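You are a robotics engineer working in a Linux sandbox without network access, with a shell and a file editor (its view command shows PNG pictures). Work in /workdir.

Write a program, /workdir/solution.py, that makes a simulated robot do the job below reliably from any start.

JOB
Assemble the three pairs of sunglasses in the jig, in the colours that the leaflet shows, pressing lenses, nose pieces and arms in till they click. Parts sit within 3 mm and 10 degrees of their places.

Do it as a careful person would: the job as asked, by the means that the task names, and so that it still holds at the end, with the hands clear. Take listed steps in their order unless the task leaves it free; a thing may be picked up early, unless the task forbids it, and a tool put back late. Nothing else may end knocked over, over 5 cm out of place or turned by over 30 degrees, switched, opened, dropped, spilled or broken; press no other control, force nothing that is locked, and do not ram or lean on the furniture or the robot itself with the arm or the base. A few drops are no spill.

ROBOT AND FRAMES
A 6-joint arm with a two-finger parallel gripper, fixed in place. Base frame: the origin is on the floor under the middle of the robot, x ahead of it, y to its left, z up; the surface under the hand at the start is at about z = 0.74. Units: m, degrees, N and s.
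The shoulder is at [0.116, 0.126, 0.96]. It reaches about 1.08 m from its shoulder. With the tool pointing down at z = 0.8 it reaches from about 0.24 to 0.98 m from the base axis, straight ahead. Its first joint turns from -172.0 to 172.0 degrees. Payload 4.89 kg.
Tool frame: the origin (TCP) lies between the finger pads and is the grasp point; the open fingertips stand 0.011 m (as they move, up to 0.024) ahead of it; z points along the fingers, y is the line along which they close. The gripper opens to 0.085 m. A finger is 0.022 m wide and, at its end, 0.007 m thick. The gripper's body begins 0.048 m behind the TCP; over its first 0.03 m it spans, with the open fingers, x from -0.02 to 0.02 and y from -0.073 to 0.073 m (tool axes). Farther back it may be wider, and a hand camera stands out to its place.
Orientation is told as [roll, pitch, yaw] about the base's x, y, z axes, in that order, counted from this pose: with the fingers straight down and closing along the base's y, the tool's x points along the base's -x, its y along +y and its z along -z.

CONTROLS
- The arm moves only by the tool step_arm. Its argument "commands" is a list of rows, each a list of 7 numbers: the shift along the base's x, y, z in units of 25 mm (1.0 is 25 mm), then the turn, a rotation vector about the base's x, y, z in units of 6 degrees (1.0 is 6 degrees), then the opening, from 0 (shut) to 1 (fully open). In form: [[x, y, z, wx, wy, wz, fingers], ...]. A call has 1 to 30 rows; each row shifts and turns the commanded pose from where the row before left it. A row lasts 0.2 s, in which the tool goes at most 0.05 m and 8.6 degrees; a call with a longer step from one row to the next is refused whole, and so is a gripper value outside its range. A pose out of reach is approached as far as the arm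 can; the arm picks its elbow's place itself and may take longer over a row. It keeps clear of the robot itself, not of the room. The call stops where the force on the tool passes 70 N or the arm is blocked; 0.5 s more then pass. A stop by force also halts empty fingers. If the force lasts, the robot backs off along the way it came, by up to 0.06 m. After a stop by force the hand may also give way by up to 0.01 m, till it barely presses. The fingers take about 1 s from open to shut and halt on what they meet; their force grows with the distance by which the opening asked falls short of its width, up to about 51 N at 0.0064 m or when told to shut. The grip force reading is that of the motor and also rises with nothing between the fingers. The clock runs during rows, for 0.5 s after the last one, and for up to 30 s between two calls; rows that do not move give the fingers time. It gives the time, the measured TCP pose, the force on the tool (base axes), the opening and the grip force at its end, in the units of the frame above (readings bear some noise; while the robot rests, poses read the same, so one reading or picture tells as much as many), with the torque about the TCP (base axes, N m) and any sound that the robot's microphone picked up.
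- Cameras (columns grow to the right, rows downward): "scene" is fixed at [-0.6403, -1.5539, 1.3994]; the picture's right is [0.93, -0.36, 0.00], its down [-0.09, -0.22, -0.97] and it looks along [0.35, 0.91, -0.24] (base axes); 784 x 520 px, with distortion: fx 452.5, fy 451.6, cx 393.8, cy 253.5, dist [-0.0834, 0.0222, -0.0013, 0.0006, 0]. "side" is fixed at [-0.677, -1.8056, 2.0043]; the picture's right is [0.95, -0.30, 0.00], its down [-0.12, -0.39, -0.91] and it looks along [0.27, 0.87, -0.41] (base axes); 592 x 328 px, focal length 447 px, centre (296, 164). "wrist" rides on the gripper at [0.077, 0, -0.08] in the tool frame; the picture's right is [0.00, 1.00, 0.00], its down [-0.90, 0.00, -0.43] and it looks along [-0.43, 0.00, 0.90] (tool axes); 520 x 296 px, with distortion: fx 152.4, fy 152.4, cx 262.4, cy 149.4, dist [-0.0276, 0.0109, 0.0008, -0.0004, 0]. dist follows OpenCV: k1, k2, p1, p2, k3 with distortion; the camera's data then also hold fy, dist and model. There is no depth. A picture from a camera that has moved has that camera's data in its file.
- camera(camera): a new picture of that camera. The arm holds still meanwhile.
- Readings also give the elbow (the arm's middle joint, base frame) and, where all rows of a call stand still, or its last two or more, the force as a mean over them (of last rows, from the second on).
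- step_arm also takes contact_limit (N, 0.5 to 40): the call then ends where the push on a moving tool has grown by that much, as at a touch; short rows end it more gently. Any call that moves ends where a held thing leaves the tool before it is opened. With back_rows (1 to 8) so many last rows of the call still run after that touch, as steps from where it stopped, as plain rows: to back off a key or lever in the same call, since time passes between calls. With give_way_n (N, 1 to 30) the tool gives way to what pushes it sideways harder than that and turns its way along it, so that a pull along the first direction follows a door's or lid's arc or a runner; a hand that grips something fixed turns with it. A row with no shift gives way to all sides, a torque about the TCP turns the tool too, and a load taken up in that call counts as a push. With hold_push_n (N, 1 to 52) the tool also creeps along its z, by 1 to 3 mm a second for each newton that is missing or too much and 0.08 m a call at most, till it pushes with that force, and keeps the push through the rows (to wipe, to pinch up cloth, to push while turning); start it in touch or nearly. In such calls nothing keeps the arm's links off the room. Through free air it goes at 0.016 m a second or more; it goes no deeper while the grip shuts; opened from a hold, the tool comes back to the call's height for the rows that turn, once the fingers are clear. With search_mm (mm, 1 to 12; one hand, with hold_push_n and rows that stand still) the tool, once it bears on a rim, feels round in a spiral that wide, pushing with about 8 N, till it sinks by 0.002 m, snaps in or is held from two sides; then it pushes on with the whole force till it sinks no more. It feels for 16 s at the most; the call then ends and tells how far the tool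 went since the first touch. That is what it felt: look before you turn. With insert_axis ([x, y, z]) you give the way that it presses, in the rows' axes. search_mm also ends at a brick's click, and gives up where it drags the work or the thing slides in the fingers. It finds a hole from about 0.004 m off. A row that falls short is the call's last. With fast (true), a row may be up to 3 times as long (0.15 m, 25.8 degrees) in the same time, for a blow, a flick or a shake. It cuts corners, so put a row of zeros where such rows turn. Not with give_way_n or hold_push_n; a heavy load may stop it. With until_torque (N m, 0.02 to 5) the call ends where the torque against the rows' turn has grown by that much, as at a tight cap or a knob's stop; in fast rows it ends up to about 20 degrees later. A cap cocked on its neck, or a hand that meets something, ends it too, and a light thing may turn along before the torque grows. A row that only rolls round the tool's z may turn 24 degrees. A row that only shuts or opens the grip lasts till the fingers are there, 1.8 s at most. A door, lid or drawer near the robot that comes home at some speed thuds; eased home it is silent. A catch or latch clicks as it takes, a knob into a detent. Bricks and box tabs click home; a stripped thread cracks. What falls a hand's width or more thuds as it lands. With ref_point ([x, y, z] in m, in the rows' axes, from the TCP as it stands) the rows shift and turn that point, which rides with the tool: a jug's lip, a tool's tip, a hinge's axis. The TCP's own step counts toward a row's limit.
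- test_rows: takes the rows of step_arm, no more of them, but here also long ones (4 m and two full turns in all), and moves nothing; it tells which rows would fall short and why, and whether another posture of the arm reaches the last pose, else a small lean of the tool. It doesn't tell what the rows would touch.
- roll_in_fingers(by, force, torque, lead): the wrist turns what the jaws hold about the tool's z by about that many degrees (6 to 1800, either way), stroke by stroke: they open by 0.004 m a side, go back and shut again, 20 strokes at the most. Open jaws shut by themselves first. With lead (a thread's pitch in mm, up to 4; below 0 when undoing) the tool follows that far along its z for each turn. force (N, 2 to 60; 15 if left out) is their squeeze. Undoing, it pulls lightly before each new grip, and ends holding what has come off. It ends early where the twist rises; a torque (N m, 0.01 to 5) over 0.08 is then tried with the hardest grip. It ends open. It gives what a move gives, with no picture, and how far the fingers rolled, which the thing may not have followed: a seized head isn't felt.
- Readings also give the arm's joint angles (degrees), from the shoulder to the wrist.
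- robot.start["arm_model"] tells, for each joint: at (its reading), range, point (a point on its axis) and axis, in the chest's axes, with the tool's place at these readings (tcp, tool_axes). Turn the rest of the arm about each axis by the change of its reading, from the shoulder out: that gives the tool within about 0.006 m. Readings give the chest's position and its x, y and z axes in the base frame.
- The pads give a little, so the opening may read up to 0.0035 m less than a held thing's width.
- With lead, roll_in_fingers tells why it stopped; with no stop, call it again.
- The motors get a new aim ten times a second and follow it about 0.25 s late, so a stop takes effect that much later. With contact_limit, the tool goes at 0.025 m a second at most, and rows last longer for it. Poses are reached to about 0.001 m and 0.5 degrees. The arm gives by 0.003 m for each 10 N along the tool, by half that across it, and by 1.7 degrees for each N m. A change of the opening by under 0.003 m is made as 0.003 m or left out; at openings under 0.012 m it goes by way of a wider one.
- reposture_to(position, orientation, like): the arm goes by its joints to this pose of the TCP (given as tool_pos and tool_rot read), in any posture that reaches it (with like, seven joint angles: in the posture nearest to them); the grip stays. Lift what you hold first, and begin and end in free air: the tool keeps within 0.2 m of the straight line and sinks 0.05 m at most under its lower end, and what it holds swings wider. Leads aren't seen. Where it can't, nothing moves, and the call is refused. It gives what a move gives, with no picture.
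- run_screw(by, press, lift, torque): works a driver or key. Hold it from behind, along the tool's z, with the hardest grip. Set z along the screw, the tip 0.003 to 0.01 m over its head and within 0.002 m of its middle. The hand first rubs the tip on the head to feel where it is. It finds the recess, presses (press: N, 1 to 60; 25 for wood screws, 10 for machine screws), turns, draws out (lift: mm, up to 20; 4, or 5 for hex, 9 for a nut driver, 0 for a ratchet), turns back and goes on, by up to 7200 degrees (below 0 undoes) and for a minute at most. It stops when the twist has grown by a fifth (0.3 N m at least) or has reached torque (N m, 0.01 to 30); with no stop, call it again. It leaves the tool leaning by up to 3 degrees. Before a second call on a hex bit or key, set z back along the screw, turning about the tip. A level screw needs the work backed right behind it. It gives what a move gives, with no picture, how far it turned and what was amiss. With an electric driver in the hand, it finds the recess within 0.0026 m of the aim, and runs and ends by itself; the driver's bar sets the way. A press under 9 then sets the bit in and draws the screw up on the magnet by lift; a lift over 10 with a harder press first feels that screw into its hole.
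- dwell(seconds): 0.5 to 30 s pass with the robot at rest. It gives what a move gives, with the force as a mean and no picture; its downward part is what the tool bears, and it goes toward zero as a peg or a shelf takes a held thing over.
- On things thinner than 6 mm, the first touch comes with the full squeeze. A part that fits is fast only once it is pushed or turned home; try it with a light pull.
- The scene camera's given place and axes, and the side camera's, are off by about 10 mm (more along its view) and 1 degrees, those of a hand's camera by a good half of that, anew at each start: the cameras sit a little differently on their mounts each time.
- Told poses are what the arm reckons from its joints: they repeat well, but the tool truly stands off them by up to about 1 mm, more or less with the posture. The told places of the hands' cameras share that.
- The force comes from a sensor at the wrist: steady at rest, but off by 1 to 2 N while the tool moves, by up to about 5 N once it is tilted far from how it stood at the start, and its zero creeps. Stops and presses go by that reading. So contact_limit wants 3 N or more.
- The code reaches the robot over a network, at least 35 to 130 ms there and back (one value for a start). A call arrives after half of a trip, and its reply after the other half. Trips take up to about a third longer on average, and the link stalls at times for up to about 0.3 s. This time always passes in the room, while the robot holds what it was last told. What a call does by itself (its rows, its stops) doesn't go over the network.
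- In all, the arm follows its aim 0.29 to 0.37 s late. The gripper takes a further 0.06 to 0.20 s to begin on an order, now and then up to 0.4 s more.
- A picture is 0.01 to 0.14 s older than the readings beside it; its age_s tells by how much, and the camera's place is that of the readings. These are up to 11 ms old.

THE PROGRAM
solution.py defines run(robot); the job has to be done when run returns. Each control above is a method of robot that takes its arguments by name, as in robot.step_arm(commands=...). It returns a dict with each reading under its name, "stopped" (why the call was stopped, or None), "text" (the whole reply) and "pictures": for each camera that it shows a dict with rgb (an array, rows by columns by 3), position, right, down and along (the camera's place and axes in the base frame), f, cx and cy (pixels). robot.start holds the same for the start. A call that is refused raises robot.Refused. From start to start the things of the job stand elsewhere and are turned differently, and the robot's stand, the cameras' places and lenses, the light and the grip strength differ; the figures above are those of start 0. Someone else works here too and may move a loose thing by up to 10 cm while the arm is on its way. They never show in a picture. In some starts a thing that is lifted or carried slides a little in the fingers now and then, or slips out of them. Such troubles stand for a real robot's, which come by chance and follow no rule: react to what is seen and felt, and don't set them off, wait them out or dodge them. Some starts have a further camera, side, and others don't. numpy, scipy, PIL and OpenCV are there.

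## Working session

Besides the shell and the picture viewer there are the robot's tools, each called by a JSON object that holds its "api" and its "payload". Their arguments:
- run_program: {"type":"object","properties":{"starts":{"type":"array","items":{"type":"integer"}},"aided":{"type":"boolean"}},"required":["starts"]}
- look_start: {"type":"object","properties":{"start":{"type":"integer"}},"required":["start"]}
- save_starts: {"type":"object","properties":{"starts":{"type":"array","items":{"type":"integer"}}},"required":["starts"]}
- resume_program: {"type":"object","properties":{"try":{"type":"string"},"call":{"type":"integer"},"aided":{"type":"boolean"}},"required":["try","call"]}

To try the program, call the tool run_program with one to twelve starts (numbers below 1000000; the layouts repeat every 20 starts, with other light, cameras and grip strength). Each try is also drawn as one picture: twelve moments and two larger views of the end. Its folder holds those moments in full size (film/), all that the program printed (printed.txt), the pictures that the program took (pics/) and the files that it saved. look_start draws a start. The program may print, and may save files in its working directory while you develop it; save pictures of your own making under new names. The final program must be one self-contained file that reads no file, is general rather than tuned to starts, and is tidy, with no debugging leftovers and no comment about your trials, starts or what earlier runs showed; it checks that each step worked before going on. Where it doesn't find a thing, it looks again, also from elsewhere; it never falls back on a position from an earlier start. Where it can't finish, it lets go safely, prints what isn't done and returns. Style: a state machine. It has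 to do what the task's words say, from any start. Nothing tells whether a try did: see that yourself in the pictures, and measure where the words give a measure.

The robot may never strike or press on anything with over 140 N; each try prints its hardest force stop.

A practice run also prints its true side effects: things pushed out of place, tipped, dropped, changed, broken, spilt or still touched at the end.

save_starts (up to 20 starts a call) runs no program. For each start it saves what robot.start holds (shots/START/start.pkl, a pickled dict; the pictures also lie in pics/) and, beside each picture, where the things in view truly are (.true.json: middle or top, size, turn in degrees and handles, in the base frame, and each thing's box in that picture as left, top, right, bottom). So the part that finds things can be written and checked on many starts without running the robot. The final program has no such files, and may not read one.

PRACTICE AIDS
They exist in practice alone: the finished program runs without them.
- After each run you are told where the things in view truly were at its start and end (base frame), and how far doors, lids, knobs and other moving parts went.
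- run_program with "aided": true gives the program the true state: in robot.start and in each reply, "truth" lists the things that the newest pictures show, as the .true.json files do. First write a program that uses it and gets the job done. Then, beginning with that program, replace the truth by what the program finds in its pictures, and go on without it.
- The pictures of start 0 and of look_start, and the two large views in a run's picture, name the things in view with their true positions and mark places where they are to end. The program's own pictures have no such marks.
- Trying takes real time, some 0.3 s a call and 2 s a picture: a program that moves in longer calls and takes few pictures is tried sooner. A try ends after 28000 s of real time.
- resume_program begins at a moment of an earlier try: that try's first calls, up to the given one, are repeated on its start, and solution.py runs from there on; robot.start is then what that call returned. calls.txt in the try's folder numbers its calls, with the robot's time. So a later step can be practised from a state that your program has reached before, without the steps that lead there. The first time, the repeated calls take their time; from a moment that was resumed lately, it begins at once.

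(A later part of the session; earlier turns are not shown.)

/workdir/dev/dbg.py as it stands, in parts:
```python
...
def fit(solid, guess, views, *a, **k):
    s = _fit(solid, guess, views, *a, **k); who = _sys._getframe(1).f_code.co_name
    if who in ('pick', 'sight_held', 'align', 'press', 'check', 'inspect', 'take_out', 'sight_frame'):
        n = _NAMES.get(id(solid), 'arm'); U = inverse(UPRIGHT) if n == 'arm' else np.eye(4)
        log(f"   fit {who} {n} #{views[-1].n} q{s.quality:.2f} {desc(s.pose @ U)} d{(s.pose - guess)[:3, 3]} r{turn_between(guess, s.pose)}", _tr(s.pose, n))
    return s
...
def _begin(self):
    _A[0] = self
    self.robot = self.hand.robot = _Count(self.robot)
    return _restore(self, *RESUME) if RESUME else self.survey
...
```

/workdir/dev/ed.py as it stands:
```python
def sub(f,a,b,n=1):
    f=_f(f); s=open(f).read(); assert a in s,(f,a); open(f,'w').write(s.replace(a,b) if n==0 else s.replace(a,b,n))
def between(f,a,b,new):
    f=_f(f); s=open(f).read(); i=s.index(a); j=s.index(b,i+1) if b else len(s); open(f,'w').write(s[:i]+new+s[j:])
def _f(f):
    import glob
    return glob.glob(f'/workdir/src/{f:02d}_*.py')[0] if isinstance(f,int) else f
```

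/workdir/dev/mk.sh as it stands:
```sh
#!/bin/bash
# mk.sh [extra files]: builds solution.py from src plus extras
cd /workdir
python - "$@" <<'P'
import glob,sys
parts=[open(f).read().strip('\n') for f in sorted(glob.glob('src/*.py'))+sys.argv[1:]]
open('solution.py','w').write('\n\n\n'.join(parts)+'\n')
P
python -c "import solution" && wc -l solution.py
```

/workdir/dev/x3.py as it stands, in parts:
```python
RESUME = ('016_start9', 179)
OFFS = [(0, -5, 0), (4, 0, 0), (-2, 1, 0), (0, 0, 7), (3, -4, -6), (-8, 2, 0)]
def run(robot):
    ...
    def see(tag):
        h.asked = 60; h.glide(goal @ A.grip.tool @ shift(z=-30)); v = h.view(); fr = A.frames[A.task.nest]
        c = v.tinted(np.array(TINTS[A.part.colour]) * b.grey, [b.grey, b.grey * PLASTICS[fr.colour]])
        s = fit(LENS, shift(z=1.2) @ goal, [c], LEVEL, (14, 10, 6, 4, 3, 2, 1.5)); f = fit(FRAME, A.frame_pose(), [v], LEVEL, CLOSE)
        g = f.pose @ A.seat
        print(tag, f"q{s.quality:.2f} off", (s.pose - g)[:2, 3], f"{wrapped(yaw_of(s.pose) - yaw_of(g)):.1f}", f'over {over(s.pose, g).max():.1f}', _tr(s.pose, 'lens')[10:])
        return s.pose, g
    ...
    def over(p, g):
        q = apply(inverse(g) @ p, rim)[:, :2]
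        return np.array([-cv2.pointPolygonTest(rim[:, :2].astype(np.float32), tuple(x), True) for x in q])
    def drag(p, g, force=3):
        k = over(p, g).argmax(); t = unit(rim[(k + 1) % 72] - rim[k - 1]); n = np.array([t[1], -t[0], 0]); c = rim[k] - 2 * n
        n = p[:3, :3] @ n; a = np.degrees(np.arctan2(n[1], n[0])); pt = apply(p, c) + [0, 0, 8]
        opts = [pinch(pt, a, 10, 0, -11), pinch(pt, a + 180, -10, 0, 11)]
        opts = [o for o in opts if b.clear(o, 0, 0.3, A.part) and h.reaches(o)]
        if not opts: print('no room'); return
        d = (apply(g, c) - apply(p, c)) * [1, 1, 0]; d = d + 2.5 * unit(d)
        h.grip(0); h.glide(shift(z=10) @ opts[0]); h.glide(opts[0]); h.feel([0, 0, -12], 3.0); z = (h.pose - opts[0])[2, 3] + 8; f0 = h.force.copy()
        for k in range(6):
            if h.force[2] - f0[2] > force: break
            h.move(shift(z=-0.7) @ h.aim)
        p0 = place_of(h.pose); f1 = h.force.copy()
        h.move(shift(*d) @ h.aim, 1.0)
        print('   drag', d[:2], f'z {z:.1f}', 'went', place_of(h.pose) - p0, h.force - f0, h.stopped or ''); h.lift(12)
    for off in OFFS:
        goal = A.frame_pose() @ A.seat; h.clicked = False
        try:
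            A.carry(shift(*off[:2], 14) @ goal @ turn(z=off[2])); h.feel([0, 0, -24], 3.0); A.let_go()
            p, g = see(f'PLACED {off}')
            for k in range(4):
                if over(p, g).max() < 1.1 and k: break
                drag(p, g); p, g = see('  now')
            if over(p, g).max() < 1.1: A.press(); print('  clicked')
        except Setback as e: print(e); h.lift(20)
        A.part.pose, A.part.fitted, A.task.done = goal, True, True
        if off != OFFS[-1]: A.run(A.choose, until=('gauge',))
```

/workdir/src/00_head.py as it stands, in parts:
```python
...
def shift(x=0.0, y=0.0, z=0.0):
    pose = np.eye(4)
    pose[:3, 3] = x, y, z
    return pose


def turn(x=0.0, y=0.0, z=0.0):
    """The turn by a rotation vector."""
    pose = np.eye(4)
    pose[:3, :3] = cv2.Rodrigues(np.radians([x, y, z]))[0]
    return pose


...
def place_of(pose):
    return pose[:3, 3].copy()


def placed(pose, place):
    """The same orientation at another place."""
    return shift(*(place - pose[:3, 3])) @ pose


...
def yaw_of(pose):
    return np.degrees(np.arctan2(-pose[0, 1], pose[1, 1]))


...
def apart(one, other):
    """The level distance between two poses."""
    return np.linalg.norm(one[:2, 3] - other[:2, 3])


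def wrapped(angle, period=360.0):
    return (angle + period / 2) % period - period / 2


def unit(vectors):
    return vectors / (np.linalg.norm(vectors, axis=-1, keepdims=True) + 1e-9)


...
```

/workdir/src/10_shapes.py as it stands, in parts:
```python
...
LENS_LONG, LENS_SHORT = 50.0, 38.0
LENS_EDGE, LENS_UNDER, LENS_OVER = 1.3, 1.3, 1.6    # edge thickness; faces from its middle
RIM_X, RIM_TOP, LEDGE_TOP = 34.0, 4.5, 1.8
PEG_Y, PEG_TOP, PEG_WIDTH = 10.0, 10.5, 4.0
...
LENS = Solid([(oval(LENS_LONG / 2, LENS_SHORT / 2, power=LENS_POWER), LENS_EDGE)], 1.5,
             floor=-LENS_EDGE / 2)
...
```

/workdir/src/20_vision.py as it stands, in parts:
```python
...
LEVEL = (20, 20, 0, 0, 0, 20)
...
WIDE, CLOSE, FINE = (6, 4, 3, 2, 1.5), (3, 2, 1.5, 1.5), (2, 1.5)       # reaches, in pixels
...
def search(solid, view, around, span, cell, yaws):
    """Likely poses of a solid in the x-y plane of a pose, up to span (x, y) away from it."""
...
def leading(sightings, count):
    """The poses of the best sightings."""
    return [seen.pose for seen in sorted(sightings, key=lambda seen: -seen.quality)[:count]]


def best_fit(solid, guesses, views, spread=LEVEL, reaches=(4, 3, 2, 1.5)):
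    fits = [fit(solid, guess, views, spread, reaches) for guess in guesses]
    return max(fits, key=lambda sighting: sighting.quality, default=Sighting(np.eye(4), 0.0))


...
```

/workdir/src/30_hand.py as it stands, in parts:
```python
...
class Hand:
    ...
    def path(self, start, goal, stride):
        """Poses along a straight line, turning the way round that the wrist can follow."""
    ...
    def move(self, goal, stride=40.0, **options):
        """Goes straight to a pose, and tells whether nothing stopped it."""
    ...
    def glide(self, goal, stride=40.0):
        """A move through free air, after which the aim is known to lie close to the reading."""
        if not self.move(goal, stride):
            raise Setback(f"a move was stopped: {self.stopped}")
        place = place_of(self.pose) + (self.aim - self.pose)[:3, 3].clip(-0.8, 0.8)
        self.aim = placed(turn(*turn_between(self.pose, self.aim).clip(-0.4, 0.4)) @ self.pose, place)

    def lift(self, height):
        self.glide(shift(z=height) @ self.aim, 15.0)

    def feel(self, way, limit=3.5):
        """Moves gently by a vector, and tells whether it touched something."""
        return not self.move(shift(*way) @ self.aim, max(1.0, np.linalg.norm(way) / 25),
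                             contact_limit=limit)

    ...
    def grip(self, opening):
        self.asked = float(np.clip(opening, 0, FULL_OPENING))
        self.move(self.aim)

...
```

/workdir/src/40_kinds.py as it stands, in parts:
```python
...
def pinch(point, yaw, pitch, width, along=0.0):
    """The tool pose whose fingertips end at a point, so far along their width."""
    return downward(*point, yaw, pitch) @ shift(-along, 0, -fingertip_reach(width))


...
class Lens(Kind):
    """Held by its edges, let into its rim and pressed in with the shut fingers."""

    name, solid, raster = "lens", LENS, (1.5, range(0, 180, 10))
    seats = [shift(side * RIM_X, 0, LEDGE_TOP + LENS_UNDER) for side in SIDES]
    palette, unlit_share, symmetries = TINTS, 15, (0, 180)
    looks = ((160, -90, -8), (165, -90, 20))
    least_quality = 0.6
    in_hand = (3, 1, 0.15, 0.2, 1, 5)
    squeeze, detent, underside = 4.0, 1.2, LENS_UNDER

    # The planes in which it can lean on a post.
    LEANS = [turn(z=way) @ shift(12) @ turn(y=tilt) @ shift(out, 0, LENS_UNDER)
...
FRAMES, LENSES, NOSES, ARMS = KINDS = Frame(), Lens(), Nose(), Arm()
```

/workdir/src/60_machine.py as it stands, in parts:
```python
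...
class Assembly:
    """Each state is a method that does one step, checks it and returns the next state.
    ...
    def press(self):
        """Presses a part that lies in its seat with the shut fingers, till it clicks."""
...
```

{"api": "resume_program", "payload": {"try": "016_start9", "call": 179, "aided": true}}

```text
start 9: the program ran to its end; ended at 602 s after 315 calls; force stops 0; side effects: none; picture: runs/018_start9/film.png
truly, at the start (base frame, m): black frame middle [0.583, -0.102, 0.747], turned -106.0 degrees; red frame middle [0.757, 0.083, 0.747], turned -71.0 degrees; white frame middle [0.704, 0.304, 0.747], turned -169.0 degrees; green lens middle [0.666, -0.314, 0.763], turned -100.0 degrees; green lens middle [0.75, -0.388, 0.763], turned -90.0 degrees; brown lens middle [0.671, -0.392, 0.763], turned -84.0 degrees; brown lens middle [0.835, -0.323, 0.763], turned -90.0 degrees; blue lens middle [0.75, -0.323, 0.763], turned -90.0 degrees; blue lens middle [0.835, -0.388, 0.763], turned -90.0 degrees; black arm middle [0.81, -0.511, 0.814], turned 0.0 degrees; black arm middle [0.69, -0.511, 0.814], turned 0.0 degrees; red arm middle [0.65, -0.511, 0.814], turned 0.0 degrees; red arm middle [0.77, -0.511, 0.814], turned 0.0 degrees; white arm middle [0.73, -0.511, 0.814], turned 0.0 degrees; white arm middle [0.85, -0.511, 0.814], turned 0.0 degrees
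truly, at the end (base frame, m): black frame middle [0.84, -0.121, 0.757], turned -90.0 degrees; red frame middle [0.755, -0.121, 0.757], turned -90.0 degrees; white frame middle [0.671, -0.12, 0.757], turned -90.0 degrees; green lens middle [0.84, -0.087, 0.754], turned -88.0 degrees; green lens middle [0.839, -0.155, 0.755], turned -89.0 degrees; brown lens middle [0.755, -0.087, 0.754], turned 92.0 degrees; brown lens middle [0.755, -0.155, 0.755], turned -93.0 degrees; blue lens middle [0.671, -0.154, 0.754], turned -88.0 degrees; blue lens middle [0.671, -0.086, 0.754], turned -90.0 degrees; black arm middle [0.81, -0.511, 0.814], turned 0.0 degrees; black arm middle [0.69, -0.511, 0.814], turned 0.0 degrees; red arm middle [0.65, -0.511, 0.814], turned 0.0 degrees; red arm middle [0.77, -0.511, 0.814], turned 0.0 degrees; white arm middle [0.73, -0.511, 0.814], turned 0.0 degrees; white arm middle [0.85, -0.511, 0.814], turned 0.0 degrees; sunglasses leaflet middle [0.992, -0.19, 0.873], turned -87.0 degrees
PLACED (0, -5, 0) q0.79 off [-1.6 -5.2] 0.1 over 5.5  [0.6 1.5 1.1] y-89.0 t8
   drag [2.3 7.6] z 3.3 went [ 2.7  7.5 -1.9] [-0.7  0.2 -0.9] 
  now q0.94 off [-0.5 -0.7] 3.2 over 0.9  [1.1 1.9 1.1] y-88.0 t0
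  clicked
PLACED (4, 0, 0) q0.84 off [-0.5 -1.1] 4.0 over 1.4  [0.7 1.6 1.1] y-86.0 t0
   drag [-2.7  3.5] z 1.4 went [-2.8  3.1 -1.9] [ 0.3  0.  -0.8] 
  now q0.70 off [3.1 3.6] -2.7 over 4.9  [-0.4  0.9  1.1] y-94.0 t9
   drag [-6.  -4.5] z 5.0 went [-7.  -4.5 -2.1] [ 0.3 -1.   0.6] 
  now q0.90 off [-0.5 -1. ] 4.0 over 1.3  [1.  1.8 1.1] y-86.0 t0
   drag [-2.6  3.4] z 0.2 went [-2.2  3.8 -0.5] [ 0.1 -0.3  1.5] 
  now q0.66 off [1.  1.8] 0.2 over 2.0  [0.4 1.2 2.1] y-90.0 t2
   drag [-2.  -4.1] z 3.6 went [-1.6 -3.5 -2. ] [-0.1  0.1 -1.3] 
  now q0.90 off [-0.5 -1.2] 1.7 over 1.3  [0.6 1.6 1.1] y-89.0 t0
PLACED (-2, 1, 0) q0.90 off [-0.3  0.1] -1.8 over 0.6  [0.7 1.2 1.1] y88.0 t0
   drag [ 2.7 -2.2] z 1.4 went [ 2.4 -2.4 -0.2] [-2.7  1.1  4.3] 
  now q0.90 off [-0.3  0.1] 2.4 over 0.7  [1.  1.8 1.1] y93.0 t0
  clicked
PLACED (0, 0, 7) q0.94 off [-0.2 -0.3] 1.5 over 0.5  [0.8 1.5 1.1] y-87.0 t0
   drag [-1.7  2.7] z 0.8 went [-1.5  1.2 -0.2] [ 1.6 -2.   4.4] 
  now q0.96 off [-0.  -0.8] -4.5 over 1.1  [1.  2.  1.1] y-93.0 t0
it didn't click
PLACED (3, -4, -6) q0.91 off [ 0.  -0.7] -2.4 over 0.8  [0.5 1.  1.1] y-92.0 t0
   drag [2.8 2.6] z 1.2 went [ 2.1  1.4 -0.2] [-2.4 -1.1  3.9] 
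  now q0.92 off [-0.1 -0.1] -0.7 over 0.2  [0.7 1.2 1.1] y-90.0 t0
  clicked
PLACED (-8, 2, 0) q0.67 off [-8.8 -0.1] -3.5 over 9.3  [1.  1.9 2.1] y-90.0 t13
   drag [12.  -1.1] z 3.2 went [10.8 -1.4 -1.7] [-1.4 -0.5  0.9] 
  now q0.95 off [ 0.1 -0.2] 1.3 over 0.4  [0.7 1.3 1.1] y-88.0 t0
  clicked
```

```bash
cd /workdir && python - <<'E'
import sys; sys.path.insert(0,'dev')
from ed import *
sub(40,"LEDGE_TOP + LENS_UNDER) for side","LENS_SEAT) for side")
sub(10,"RIM_X, RIM_TOP, LEDGE_TOP = 34.0, 4.5, 1.8","RIM_X, RIM_TOP, LEDGE_TOP, LENS_SEAT = 34.0, 4.5, 1.8, 3.6")
sub(10,"1.3, 1.3, 1.6 ","1.3, 1.3, 1.4 ")
f='dev/x3.py'
sub(f,"OFFS = [(0, -5, 0), (4, 0, 0), (-2, 1, 0), (0, 0, 7), (3, -4, -6), (-8, 2, 0)]","OFFS = [(0, 0, 10), (0, 0, -6), (0, 0, -20), (0, 0, 40), (0, 0, 80), (12, 6, -25)]")
sub(f,"    for off in OFFS:",'''    def rub(p, g):
        h.grip(0); o = pinch(place_of(g) + [0, 0, 10], yaw_of(g @ A.grip.tool), 0, 0); h.glide(o); h.feel([0, 0, -12], 3.0); z = (h.pose - o)[2, 3] + 10; f0 = h.force.copy()
        h.move(shift(z=-1.6) @ h.aim); c = h.aim; e = wrapped(yaw_of(g) - yaw_of(p), 180); F = []
        for y in (4, -4, 0): h.move(c @ shift(y=y) @ turn(z=-e), 2.0); F.append(h.force - f0)
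        print('   rub', f'z {z:.1f}', *F); h.lift(12)
    for off in OFFS:''')
between(f,"            for k in range(4):\n                if over","        except",'''            good = lambda: apart(p, g) < 1.3 and abs(wrapped(yaw_of(g) - yaw_of(p), 180)) < 2.5
            for k in range(6):
                if good() and k: break
                (rub if over(p, g).max() < 1.5 else drag)(p, g); p, g = see('  now')
            if good(): A.press(); print('  clicked')
''')
sub(f,"s = fit(LENS, shift(z=1.2) @ goal, [c], LEVEL, (14, 10, 6, 4, 3, 2, 1.5))","s = best_fit(LENS, leading(search(LENS, c, shift(z=1.2) @ goal, (25, 25), *LENSES.raster), 2), [c], LEVEL, WIDE)")
sub(f,"        g = f.pose @ A.seat\n","        g = f.pose @ A.seat; s.pose = placed(g @ turn(z=wrapped(yaw_of(s.pose) - yaw_of(g), 180)), place_of(s.pose))\n")
sub(f,"2.5 * unit(d)","1.5 * unit(d)")
E
dev/mk.sh dev/dbg.py dev/x3.py
```

```text
1527 solution.py
```

{"api": "resume_program", "payload": {"try": "016_start9", "call": 179, "aided": true}}

```text
start 9: the program ran to its end; ended at 850 s after 454 calls; force stops 1, the hardest at 70 N; side effects: none; picture: runs/019_start9/film.png
truly, at the start (base frame, m): black frame middle [0.583, -0.102, 0.747], turned -106.0 degrees; red frame middle [0.757, 0.083, 0.747], turned -71.0 degrees; white frame middle [0.704, 0.304, 0.747], turned -169.0 degrees; green lens middle [0.666, -0.314, 0.763], turned -100.0 degrees; green lens middle [0.75, -0.388, 0.763], turned -90.0 degrees; brown lens middle [0.671, -0.392, 0.763], turned -84.0 degrees; brown lens middle [0.835, -0.323, 0.763], turned -90.0 degrees; blue lens middle [0.75, -0.323, 0.763], turned -90.0 degrees; blue lens middle [0.835, -0.388, 0.763], turned -90.0 degrees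; black arm middle [0.81, -0.511, 0.814], turned 0.0 degrees; black arm middle [0.69, -0.511, 0.814], turned 0.0 degrees; red arm middle [0.65, -0.511, 0.814], turned 0.0 degrees; red arm middle [0.77, -0.511, 0.814], turned 0.0 degrees; white arm middle [0.73, -0.511, 0.814], turned 0.0 degrees; white arm middle [0.85, -0.511, 0.814], turned 0.0 degrees
truly, at the end (base frame, m): black frame middle [0.841, -0.12, 0.757], turned -90.0 degrees; red frame middle [0.755, -0.121, 0.757], turned -89.0 degrees; white frame middle [0.67, -0.121, 0.757], turned -89.0 degrees; green lens middle [0.841, -0.086, 0.754], turned -88.0 degrees; green lens middle [0.841, -0.154, 0.754], turned -90.0 degrees; brown lens middle [0.754, -0.087, 0.754], turned 93.0 degrees; brown lens middle [0.756, -0.155, 0.754], turned -86.0 degrees; blue lens middle [0.672, -0.157, 0.756], turned -113.0 degrees; blue lens middle [0.663, -0.085, 0.755], turned -61.0 degrees; black arm middle [0.81, -0.511, 0.814], turned 0.0 degrees; black arm middle [0.69, -0.511, 0.814], turned 0.0 degrees; red arm middle [0.65, -0.511, 0.814], turned 0.0 degrees; red arm middle [0.77, -0.511, 0.814], turned 0.0 degrees; white arm middle [0.73, -0.511, 0.814], turned 0.0 degrees; white arm middle [0.85, -0.511, 0.814], turned 0.0 degrees; sunglasses leaflet middle [0.992, -0.19, 0.873], turned -87.0 degrees
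 
  now q0.94 off [-0.5  0.2] 2.6 over 1.0  [0.4 1.3 1.1] y94.0 t0
   rub z 3.2 [0.  2.8 3.7] [-0.8 -2.6  3.7] [-0.3  1.9  4.8]
  now q0.93 off [-0.5 -0.4] 1.7 over 0.7  [1.  1.3 1.1] y93.0 t0
  clicked
PLACED (0, 0, 40) q0.75 off [-0.7 -1.1] 38.5 over 5.9  [1.5 2.6 2.1] y-49.0 t0
   drag [10.8 14.6] z 3.6 went [11.3 14.4 -2.3] [ 0.2 -0.4 -0.6] 
  now q0.68 off [ 3.8 -1. ] 28.7 over 8.0  [0.6 1.2 1.1] y-63.0 t4
   drag [-11.8  -8.7] z 3.3 went [-11.2  -8.3   0.5] [0.8 0.4 2.9] 
  now q0.79 off [-0.  -1.5] 17.7 over 3.0  [0.2 2.4 2.1] y-73.0 t0
   drag [-5.9 -4.5] z 3.7 went [-4.7 -4.4 -0.2] [1.1 0.6 4.2] 
  now q0.93 off [-0.  -1.3] 14.7 over 2.5  [-0.   2.5  3.1] y-75.0 t0
   drag [-5.3 -3.7] z 3.5 went [-6.2 -3.2 -2. ] [-0.7  1.2  0.5] 
  now q0.93 off [-0.2 -0.6] 1.8 over 0.7  [1.3 0.8 1.1] y-86.0 t0
  clicked
PLACED (0, 0, 80) q0.95 off [0.2 1.8] 79.8 over 6.7  [0.8 1.9 2.1] y-11.0 t0
   drag [-18.4 -27.8] z 3.7 went [-18.1 -27.3  -2. ] [ 0.6  0.5 -0.7] 
  now q0.95 off [-3.5 -1.1] 59.2 over 10.1  [0.6 2.  2.1] y-31.0 t0
   drag [18.2 21.3] z 2.9 went [17.  20.7 -2.1] [-0.1 -0.3  0.9] 
  now q0.81 off [6.5 0. ] 48.5 over 12.6  [0.3 1.6 2.1] y-43.0 t5
   drag [-19.4 -16.3] z 2.7 went [-17.8 -14.9   0.8] [1.8 1.7 5.4] 
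  now q0.97 off [-2.8 -7.1] 46.2 over 8.7  [1.1 2.9 3.1] y-44.0 t0
   drag [13.6 23.7] z 3.6 went [13.8 22.4 -2.5] [0.5 0.1 0. ] 
  now q0.84 off [ 3.6 -4.5] 27.1 over 8.3  [0.4 2.6 2.1] y-62.0 t5
   drag [-12.3  -4. ] z 3.1 went [-10.2  -3.4   0.5] [1.7 1.2 5.8] 
  now q0.94 off [-3. -7.] 28.1 over 7.7  [-0.   2.   3.1] y-62.0 t0
   drag [-9.3 10.3] z 3.3 went [-10.    9.4   0.3] [ 1.2 -1.   5.7] 
  now q0.58 off [-10.3  -0.8] 25.1 over 13.8  [0.4 3.  2.1] y-63.0 t12
PLACED (12, 6, -25) q0.62 off [9.9 2.5] -23.5 over 13.7  [0.5 2.6 2.1] y-116.0 t12
   drag [-17.2   5.1] z 2.5 went [-16.4   4.8   1.1] [ 3.1 -0.5  5.3] 
  now q0.94 off [-0.   6.3] -26.6 over 7.0  [0.2 1.8 3.1] y-117.0 t0
   drag [-11.9  -9.4] z 3.7 went [-11.1  -9.1   0.2] [0.8 1.9 4.5] 
  now q0.52 off [-9.7 -1.7] -27.7 over 13.8  [0.8 1.9 2.1] y-116.0 t12
   drag [17.7 -7.5] z 2.7 went [16.2 -7.2  1. ] [-3.9  2.2  7.6] 
  now q0.81 off [-3.7 -4.8] -26.9 over 8.5  [0.4 2.4 2.1] y-116.0 t5
   drag [12.6 -3.4] z 3.3 went [12.5 -2.3  0.4] [-2.3  1.1  3.7] 
  now q0.94 off [ 1.  -4.2] -23.1 over 5.0  [1.1 3.2 2.1] y-113.0 t0
no room
  now q0.96 off [ 1.  -4.2] -23.5 over 5.0  [0.9 2.7 2.1] y-113.0 t0
no room
  now q0.95 off [ 1.  -4.2] -23.7 over 5.0  [0.9 2.8 2.1] y-113.0 t0
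```

```bash
cd /workdir && head -24 runs/019_start9/printed.txt | cut -c1-130; grep -B3 -A2 "!! stopped" runs/019_start9/log.txt | cut -c1-200
```

```text
PLACED (0, 0, 10) q0.71 off [ 1.3 -8.5] 15.1 over 9.1  [0.1 3.3 2.1] y-74.0 t5
   drag [-8.3 11. ] z 2.9 went [-8.4 11.3 -3. ] [ 2.  -0.3 -1.8] 
  now q0.48 off [1.2 1.4] -8.2 over 2.8  [0.7 4.9 4.1] y-96.0 t16
   drag [-5.   1.2] z 0.5 went [-3.7  1.3  0. ] [ 2.8 -0.3  3.4] 
  now q0.90 off [-0.8 -1. ] 2.5 over 1.3  [0.9 1.2 1.1] y-87.0 t0
   rub z 3.2 [-2.2  0.2  2.8] [2.5 0.1 3.5] [-1.4 -0.6  4.6]
  now q0.90 off [-0.1 -0.9] 1.3 over 1.0  [0.6 1.8 1.1] y-88.0 t0
  clicked
PLACED (0, 0, -6) q0.90 off [-0.3 -0.7] -2.9 over 1.0  [1.3 1.8 1.1] y-93.0 t0
   rub z 2.9 [-2.1  0.2  4.4] [ 1.6 -0.2  3.1] [-2.9  0.5  4.9]
  now q0.90 off [ 0.3 -1.1] -5.2 over 1.4  [0.5 1.7 1.1] y-91.0 t0
   rub z 3.0 [-2.3  0.1  4. ] [ 2.3 -0.4  2. ] [-0.9 -0.3  3.9]
  now q0.89 off [ 0.2 -1. ] -0.3 over 1.1  [1.  1.8 1.1] y-90.0 t0
  clicked
PLACED (0, 0, -20) q0.89 off [-11.9 -18.2] -0.8 over 21.7  [1.9 1.6 3.1] y91.0 t0
   drag [13.  19.3] z 2.4 went [11.3 18.3  1.3] [-1.5 -1.9  7.1] 
  now q0.66 off [-4.3 -5.7] -5.5 over 7.5  [1.9 2.3 2.1] y91.0 t10
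   drag [7.4 5.4] z 3.2 went [ 6.8  4.8 -1.9] [ 0.4  0.1 -0.5] 
  now q0.94 off [-0.5  0.2] 2.6 over 1.0  [0.4 1.3 1.1] y94.0 t0
   rub z 3.2 [0.  2.8 3.7] [-0.8 -2.6  3.7] [-0.3  1.9  4.8]
  now q0.93 off [-0.5 -0.4] 1.7 over 0.7  [1.  1.3 1.1] y93.0 t0
  clicked
PLACED (0, 0, 40) q0.75 off [-0.7 -1.1] 38.5 over 5.9  [1.5 2.6 2.1] y-49.0 t0
   drag [10.8 14.6] z 3.6 went [11.3 14.4 -2.3] [ 0.2 -0.4 -0.6] 
   grip 0.0 -> 0.0 39.7N [754.3 -87.8 799.5] y179.9 t0.1 [-0.1  0.2  0.1]
   feel True [754.6 -88.1 779.7] y179.9 t0.1 [0.1 0.2 1.1] miss [ 0.3 -0.8  3.1]
   !! heard: snap [754.5 -87.5 777.8] y179.8 t0.5 [-2.   4.3 28.8] 0.0
   !! stopped in row 1: the force on the tool passed its limit at 70 N (the readings are from af [754.4 -87.8 778.4] y179.7 t0.3 [-1.1  0.8  3.3] 0.0
   push (54.0, 5) True [754.4 -87.8 778.4] y179.7 t0.3 peak [-2.   4.3 28.8] miss [ 0.2 -0.4  1.8] 
[471s c366] choose brown lens of pair 2
```

```bash
cd /workdir && cat > dev/x4.py <<'E'
RESUME = ('019_start9', 366)
def run(robot):
    A = Assembly(robot); _begin(A); h, b = A.hand, A.bench
    L = [p for p in b.parts if p.fitted and p.kind is LENSES]
    for p in L[::-1]:
      for op in (0, 16):
        h.grip(op); o = pinch(place_of(p.pose) + [0, 0, 8], -90, 0, op); h.glide(shift(z=20) @ o); h.glide(o); h.feel([0, 0, -12], 3.0); c = h.aim; out = []
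        for k in range(14):
            d = shift(*np.random.uniform(-1, 1, 2), 0)
            for g, st in ((shift(z=-16) @ d @ c, 2.0), (d @ c, 40.0)):
                if not h.move(g, st): out.append((st, re.search(r'at (\d+) N', h.stopped)[1]))
                if st == 2: F = h.force
        print(p.colour, op, f'{c[2, 3]:.1f}', F, h.opening, out); h.lift(25)
E
dev/mk.sh dev/dbg.py dev/x4.py; sed -n '1p;187p;366p' runs/019_start9/calls.txt
```

```text
1493 solution.py
1 0.9 s step_arm
187 230.9 s test_rows
366 470.6 s step_arm
```

```bash
cd /workdir && ls && wc -l src/*.py dev/*.py && cat src/00_head.py src/10_shapes.py
```

```text
dev
lay.py
pics
runs
shots
solution.py
src
start0
v
   97 src/00_head.py
  144 src/10_shapes.py
  247 src/20_vision.py
   60 src/25_fixtures.py
   10 src/27_leaflet.py
  107 src/30_hand.py
  176 src/40_kinds.py
  123 src/50_bench.py
  389 src/60_machine.py
   40 dev/cal0.py
   27 dev/cal1.py
    7 dev/crop.py
  111 dev/dbg.py
    7 dev/ed.py
   16 dev/lay.py
   39 dev/load.py
   11 dev/mont.py
   18 dev/rect.py
   35 dev/refine.py
    5 dev/show.py
   18 dev/t.py
   20 dev/t1.py
   32 dev/t2.py
   26 dev/t3.py
   10 dev/t4.py
   25 dev/t5.py
   32 dev/x1.py
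    4 dev/x2.py
   47 dev/x3.py
   13 dev/x4.py
   62 dev/xlib.py
 1958 total
"""Assembles three pairs of sunglasses in a jig, in the colours that the leaflet shows.

Lengths are in millimetres, angles in degrees and forces in newtons. A pose is a 4 x 4 matrix
in the robot's base frame. Everything is found with the wrist camera, by fitting the outlines
of simple solids to the edges in its pictures. The state machine is the class Assembly.
"""
import copy
import itertools
import re
from dataclasses import dataclass

import cv2
import numpy as np
from scipy import ndimage
from scipy.spatial.transform import Rotation


class Setback(Exception):
    """A step did not work out; the state machine decides how to go on."""


# ---------------------------------------------------------------- poses

def shift(x=0.0, y=0.0, z=0.0):
    pose = np.eye(4)
    pose[:3, 3] = x, y, z
    return pose


def turn(x=0.0, y=0.0, z=0.0):
    """The turn by a rotation vector."""
    pose = np.eye(4)
    pose[:3, :3] = cv2.Rodrigues(np.radians([x, y, z]))[0]
    return pose


def moved(pose, change):
    """The pose shifted and turned by six numbers, in its own axes."""
    return pose @ shift(*change[:3]) @ turn(*change[3:6])


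def inverse(pose):
    return np.linalg.inv(pose)


def apply(pose, points):
    return np.asarray(points, float) @ pose[:3, :3].T + pose[:3, 3]


def place_of(pose):
    return pose[:3, 3].copy()


def placed(pose, place):
    """The same orientation at another place."""
    return shift(*(place - pose[:3, 3])) @ pose


def at_height(pose, z):
    return shift(z=z - pose[2, 3]) @ pose


def yaw_of(pose):
    return np.degrees(np.arctan2(-pose[0, 1], pose[1, 1]))


def tilt_of(pose):
    return np.degrees(np.arccos(min(1.0, abs(pose[2, 2]))))


def levelled(pose):
    return shift(*pose[:3, 3]) @ turn(z=yaw_of(pose))


def turn_between(start, end):
    """The rotation vector, in base axes, that leads from one orientation to the other."""
    return Rotation.from_matrix(end[:3, :3] @ start[:3, :3].T).as_rotvec(degrees=True)


def apart(one, other):
    """The level distance between two poses."""
    return np.linalg.norm(one[:2, 3] - other[:2, 3])


def wrapped(angle, period=360.0):
    return (angle + period / 2) % period - period / 2


def unit(vectors):
    return vectors / (np.linalg.norm(vectors, axis=-1, keepdims=True) + 1e-9)


def downward(x, y, z, yaw=0.0, pitch=0.0):
    """A tool pose with the fingers down; a negative pitch swings them away from the camera."""
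    return shift(x, y, z) @ turn(z=yaw) @ turn(y=180 + pitch)


# ---------------------------------------------------------------- shapes of the parts

def rectangle(x0, x1, y0, y1):
    return np.array([[x0, y0], [x1, y0], [x1, y1], [x0, y1]], float)


def oval(half_x, half_y, x=0.0, y=0.0, power=2.0):
    angle = np.linspace(0, 2 * np.pi, 72, endpoint=False)
    cos, sin = np.cos(angle), np.sin(angle)
    radius = (abs(cos / half_x) ** power + abs(sin / half_y) ** power) ** (-1 / power)
    return np.c_[x + radius * cos, y + radius * sin]


def along_outline(outline, spacing):
    """Evenly spaced points on a closed outline, and its direction at each."""
    sides = np.roll(outline, -1, axis=0) - outline
    ends = np.cumsum(np.linalg.norm(sides, axis=1))
    way = np.arange(spacing / 2, ends[-1], spacing)
    side = np.searchsorted(ends, way)
    direction = unit(sides)[side]
    return outline[side] + sides[side] - direction * (ends[side] - way)[:, None], direction


class Solid:
    """A part made of upright prisms that stand on z = floor.

    Each layer is (outline, height). Later layers replace earlier ones, so height 0 cuts a hole.
    With crisp_top, the edges of the top face show even where they lie before the part itself.
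    """

    RAY_STEPS = np.r_[np.arange(0.1, 2, 0.2), np.arange(2, 8, 0.6), np.arange(8, 40, 1.5)]

    def __init__(self, layers, spacing, floor=0.0, cell=0.1, crisp_top=False):
        corners = np.vstack([outline for outline, _ in layers])
        self.origin, self.cell, self.floor = corners.min(0) - 1, cell, floor
        self.radius = np.linalg.norm(corners, axis=1).max()
        self.face = floor + layers[0][1]
        columns, rows = ((corners.max(0) + 1 - self.origin) / cell).astype(int)
        self.heights = np.zeros((rows, columns), np.float32)
        for outline, height in layers:
            cells = np.round((outline - self.origin) / cell).astype(np.int32)
            cv2.fillPoly(self.heights, [cells], float(height))
        points, directions = [], []
        for outline, _ in layers:
            xy, direction = along_outline(outline, spacing)
            across = direction[:, ::-1] * [3 * cell, -3 * cell]
            low, high = np.sort([self.height_at(xy + across), self.height_at(xy - across)], axis=0)
            for level in (low, high):
                points.append(np.c_[xy, floor + level][high > low])
                directions.append(np.c_[direction, 0 * level][high > low])
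        self.points, self.directions = np.vstack(points), np.vstack(directions)
        self.crisp = crisp_top & (self.points[:, 2] > self.points[:, 2].max() - 0.1)
        self.plan = self.edges_from(np.array([0, 0, 1e5]))
        every = int(spacing / cell)
        inner = ndimage.minimum_filter(self.heights, int(1.6 / cell))[::every, ::every]
        self.body = np.c_[self.origin + np.argwhere(inner)[:, ::-1] * every * cell,
                          floor + inner[inner > 0] / 2]

    def height_at(self, xy):
        cells = np.round((xy - self.origin) / self.cell).astype(int)
        rows, columns = self.heights.shape
        return self.heights[cells[..., 1].clip(0, rows - 1), cells[..., 0].clip(0, columns - 1)]

    def contains(self, points):
        level = points[..., 2] - self.floor
        return (level > 0) & (level < self.height_at(points[..., :2]))

    def blocks(self, starts, rays):
        """Whether each ray, leaving its start, runs through the solid."""
        return self.contains(starts[:, None] + rays[:, None] * self.RAY_STEPS[:, None]).any(1)

    def edges_from(self, eye):
        """The edge points, with their directions, that stand out as seen from the eye."""
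        rays = unit(eye - self.points)
        across = unit(np.cross(rays, self.directions)) * 3 * self.cell
        one, other = (self.blocks(side, rays) | self.blocks(side, -rays)
                      for side in (self.points + across, self.points - across))
        shown = (one != other) | (self.crisp & (rays[:, 2] > 0.3))
        return self.points[shown], self.directions[shown]


class Edge:
    """A single straight edge, which can be fitted like a solid."""

    def __init__(self, start, end):
        self.points = np.linspace(start, end, 7)

    def edges_from(self, eye):
        return self.points, unit(np.gradient(self.points, axis=0))


SIDES = (-1, 1)
TABLE_ABOUT = 740.0
LENS_POWER = 3.0            # lenses and rims are superellipses
LENS_LONG, LENS_SHORT = 50.0, 38.0
LENS_EDGE, LENS_UNDER, LENS_OVER = 1.3, 1.3, 1.4    # edge thickness; faces from its middle
RIM_X, RIM_TOP, LEDGE_TOP, LENS_SEAT = 34.0, 4.5, 1.8, 3.6
PEG_Y, PEG_TOP, PEG_WIDTH = 10.0, 10.5, 4.0
SOCKET_X, SOCKET_Y, SOCKET_TOP, SOCKET_FLOOR = 67.0, 8.0, 12.9, 4.3
NOSE_WIDTH, NOSE_HIGH = 12.4, 9.0
ARM_THICK, ARM_LONG = 4.0, 136.5
PLATE_TOP, BOARD_TOP, POST_TOP, RACK_TOP, SLOT_FLOOR = 10.0, 8.0, 22.0, 40.0, 5.0

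# A frame lies on its front; x runs from lens to lens, y towards the brow.
FRAME = Solid([(rectangle(-9, 9, 5, 15), RIM_TOP), (oval(2, 2, 0, PEG_Y), PEG_TOP)]
              + [layer for side in SIDES for layer in (
                  (oval(29.5, 23.5, side * RIM_X, power=LENS_POWER), RIM_TOP),
                  (oval(25.5, 19.5, side * RIM_X, power=LENS_POWER), LEDGE_TOP),
                  (oval(22.6, 16.6, side * RIM_X, power=LENS_POWER), 0),
                  (rectangle(-5, 5, -7, 7) + [side * SOCKET_X, SOCKET_Y], SOCKET_TOP))], 2.0)
LENS = Solid([(oval(LENS_LONG / 2, LENS_SHORT / 2, power=LENS_POWER), LENS_EDGE)], 1.5,
             floor=-LENS_EDGE / 2)
# A nose piece's origin lies under its hole; its pads point along -y.
NOSE = Solid([(oval(5.7, 5.7), NOSE_HIGH), (oval(2.3, 2.3), 0)]
             + [(rectangle(side * 4.15, side * 6.2, -19, -4), NOSE_HIGH) for side in SIDES],
             0.8, crisp_top=True)
# An arm's origin is the end of its tenon; y runs along it and its hook bends towards x.
ARM = Solid([(np.array([[4, 0], [4, 8.5], [6, 8.5], [3.6, 100.6], [12.7, 122.8], [22.6, ARM_LONG],
                        [15.6, ARM_LONG], [3.5, 122.8], [-3.6, 100.6], [-6, 8.5], [-4, 8.5],
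                        [-4, 0]]), ARM_THICK)], 1.5, floor=-ARM_THICK / 2)
SHOULDERS = [Edge((side * 6, 8.5, -0.6), (side * 6, 8.5, 0.6)) for side in SIDES]
UPRIGHT = turn(z=-90) @ turn(x=90)      # stands an arm up, its hook towards -y

# The fixtures' origins lie on the table, under their middles; x runs along them.
PLATE = Solid([(rectangle(-124, 124, -89, 89), PLATE_TOP)], 4.0, cell=0.4)
NESTS = [shift(x, 0, PLATE_TOP) @ turn(z=-90) for x in (-85, 0, 85)]
LOCATORS = Solid([(outline + nest[:2, 3], height)
                  for nest in NESTS for side in SIDES
                  for chamfer, height in ((0, 1.7), (2, 3.8))
                  for outline in (rectangle(24.2 + chamfer, 29.4, side * 26, side * 42),
                                  rectangle(-24.2 - chamfer, -29.4, side * 26, side * 42),
                                  rectangle(0, 16, side * (72.4 + chamfer), side * 77.6))],
                 2.0, floor=PLATE_TOP)
BOARD = Solid([(rectangle(-114, 114, -69.5, 69.5), BOARD_TOP)], 4.0, cell=0.4)
POST = Solid([(oval(12, 12), POST_TOP)], 1.5, floor=-POST_TOP)
POSTS = [shift(x, y, POST_TOP) for y in (32.5, -32.5) for x in (-85, 0, 85)]
RACK = Solid([(rectangle(-115.3, 115.3, -16.1, 16.1), RACK_TOP)], 4.0, cell=0.4)
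FULL_RACK = Solid([(rectangle(-128, 128, -8, 8), SLOT_FLOOR + ARM_LONG)], 4.0, cell=0.4)
SLOTS = [shift(x, 0, SLOT_FLOOR) for x in range(-100, 101, 40)]

# The leaflet's origin is its middle; x runs up the page and y to the reader's left.
LEAFLET = Solid([(rectangle(-147, 147, -210, 210), 0.5)], 6.0, floor=-0.5, cell=0.5, crisp_top=True)
STAND = Solid([(rectangle(-152, 150, -212, 212), 150)], 6.0, floor=-147, cell=0.5)
ON_STAND = shift(z=5.5) @ turn(y=-60) @ shift(x=147)
```

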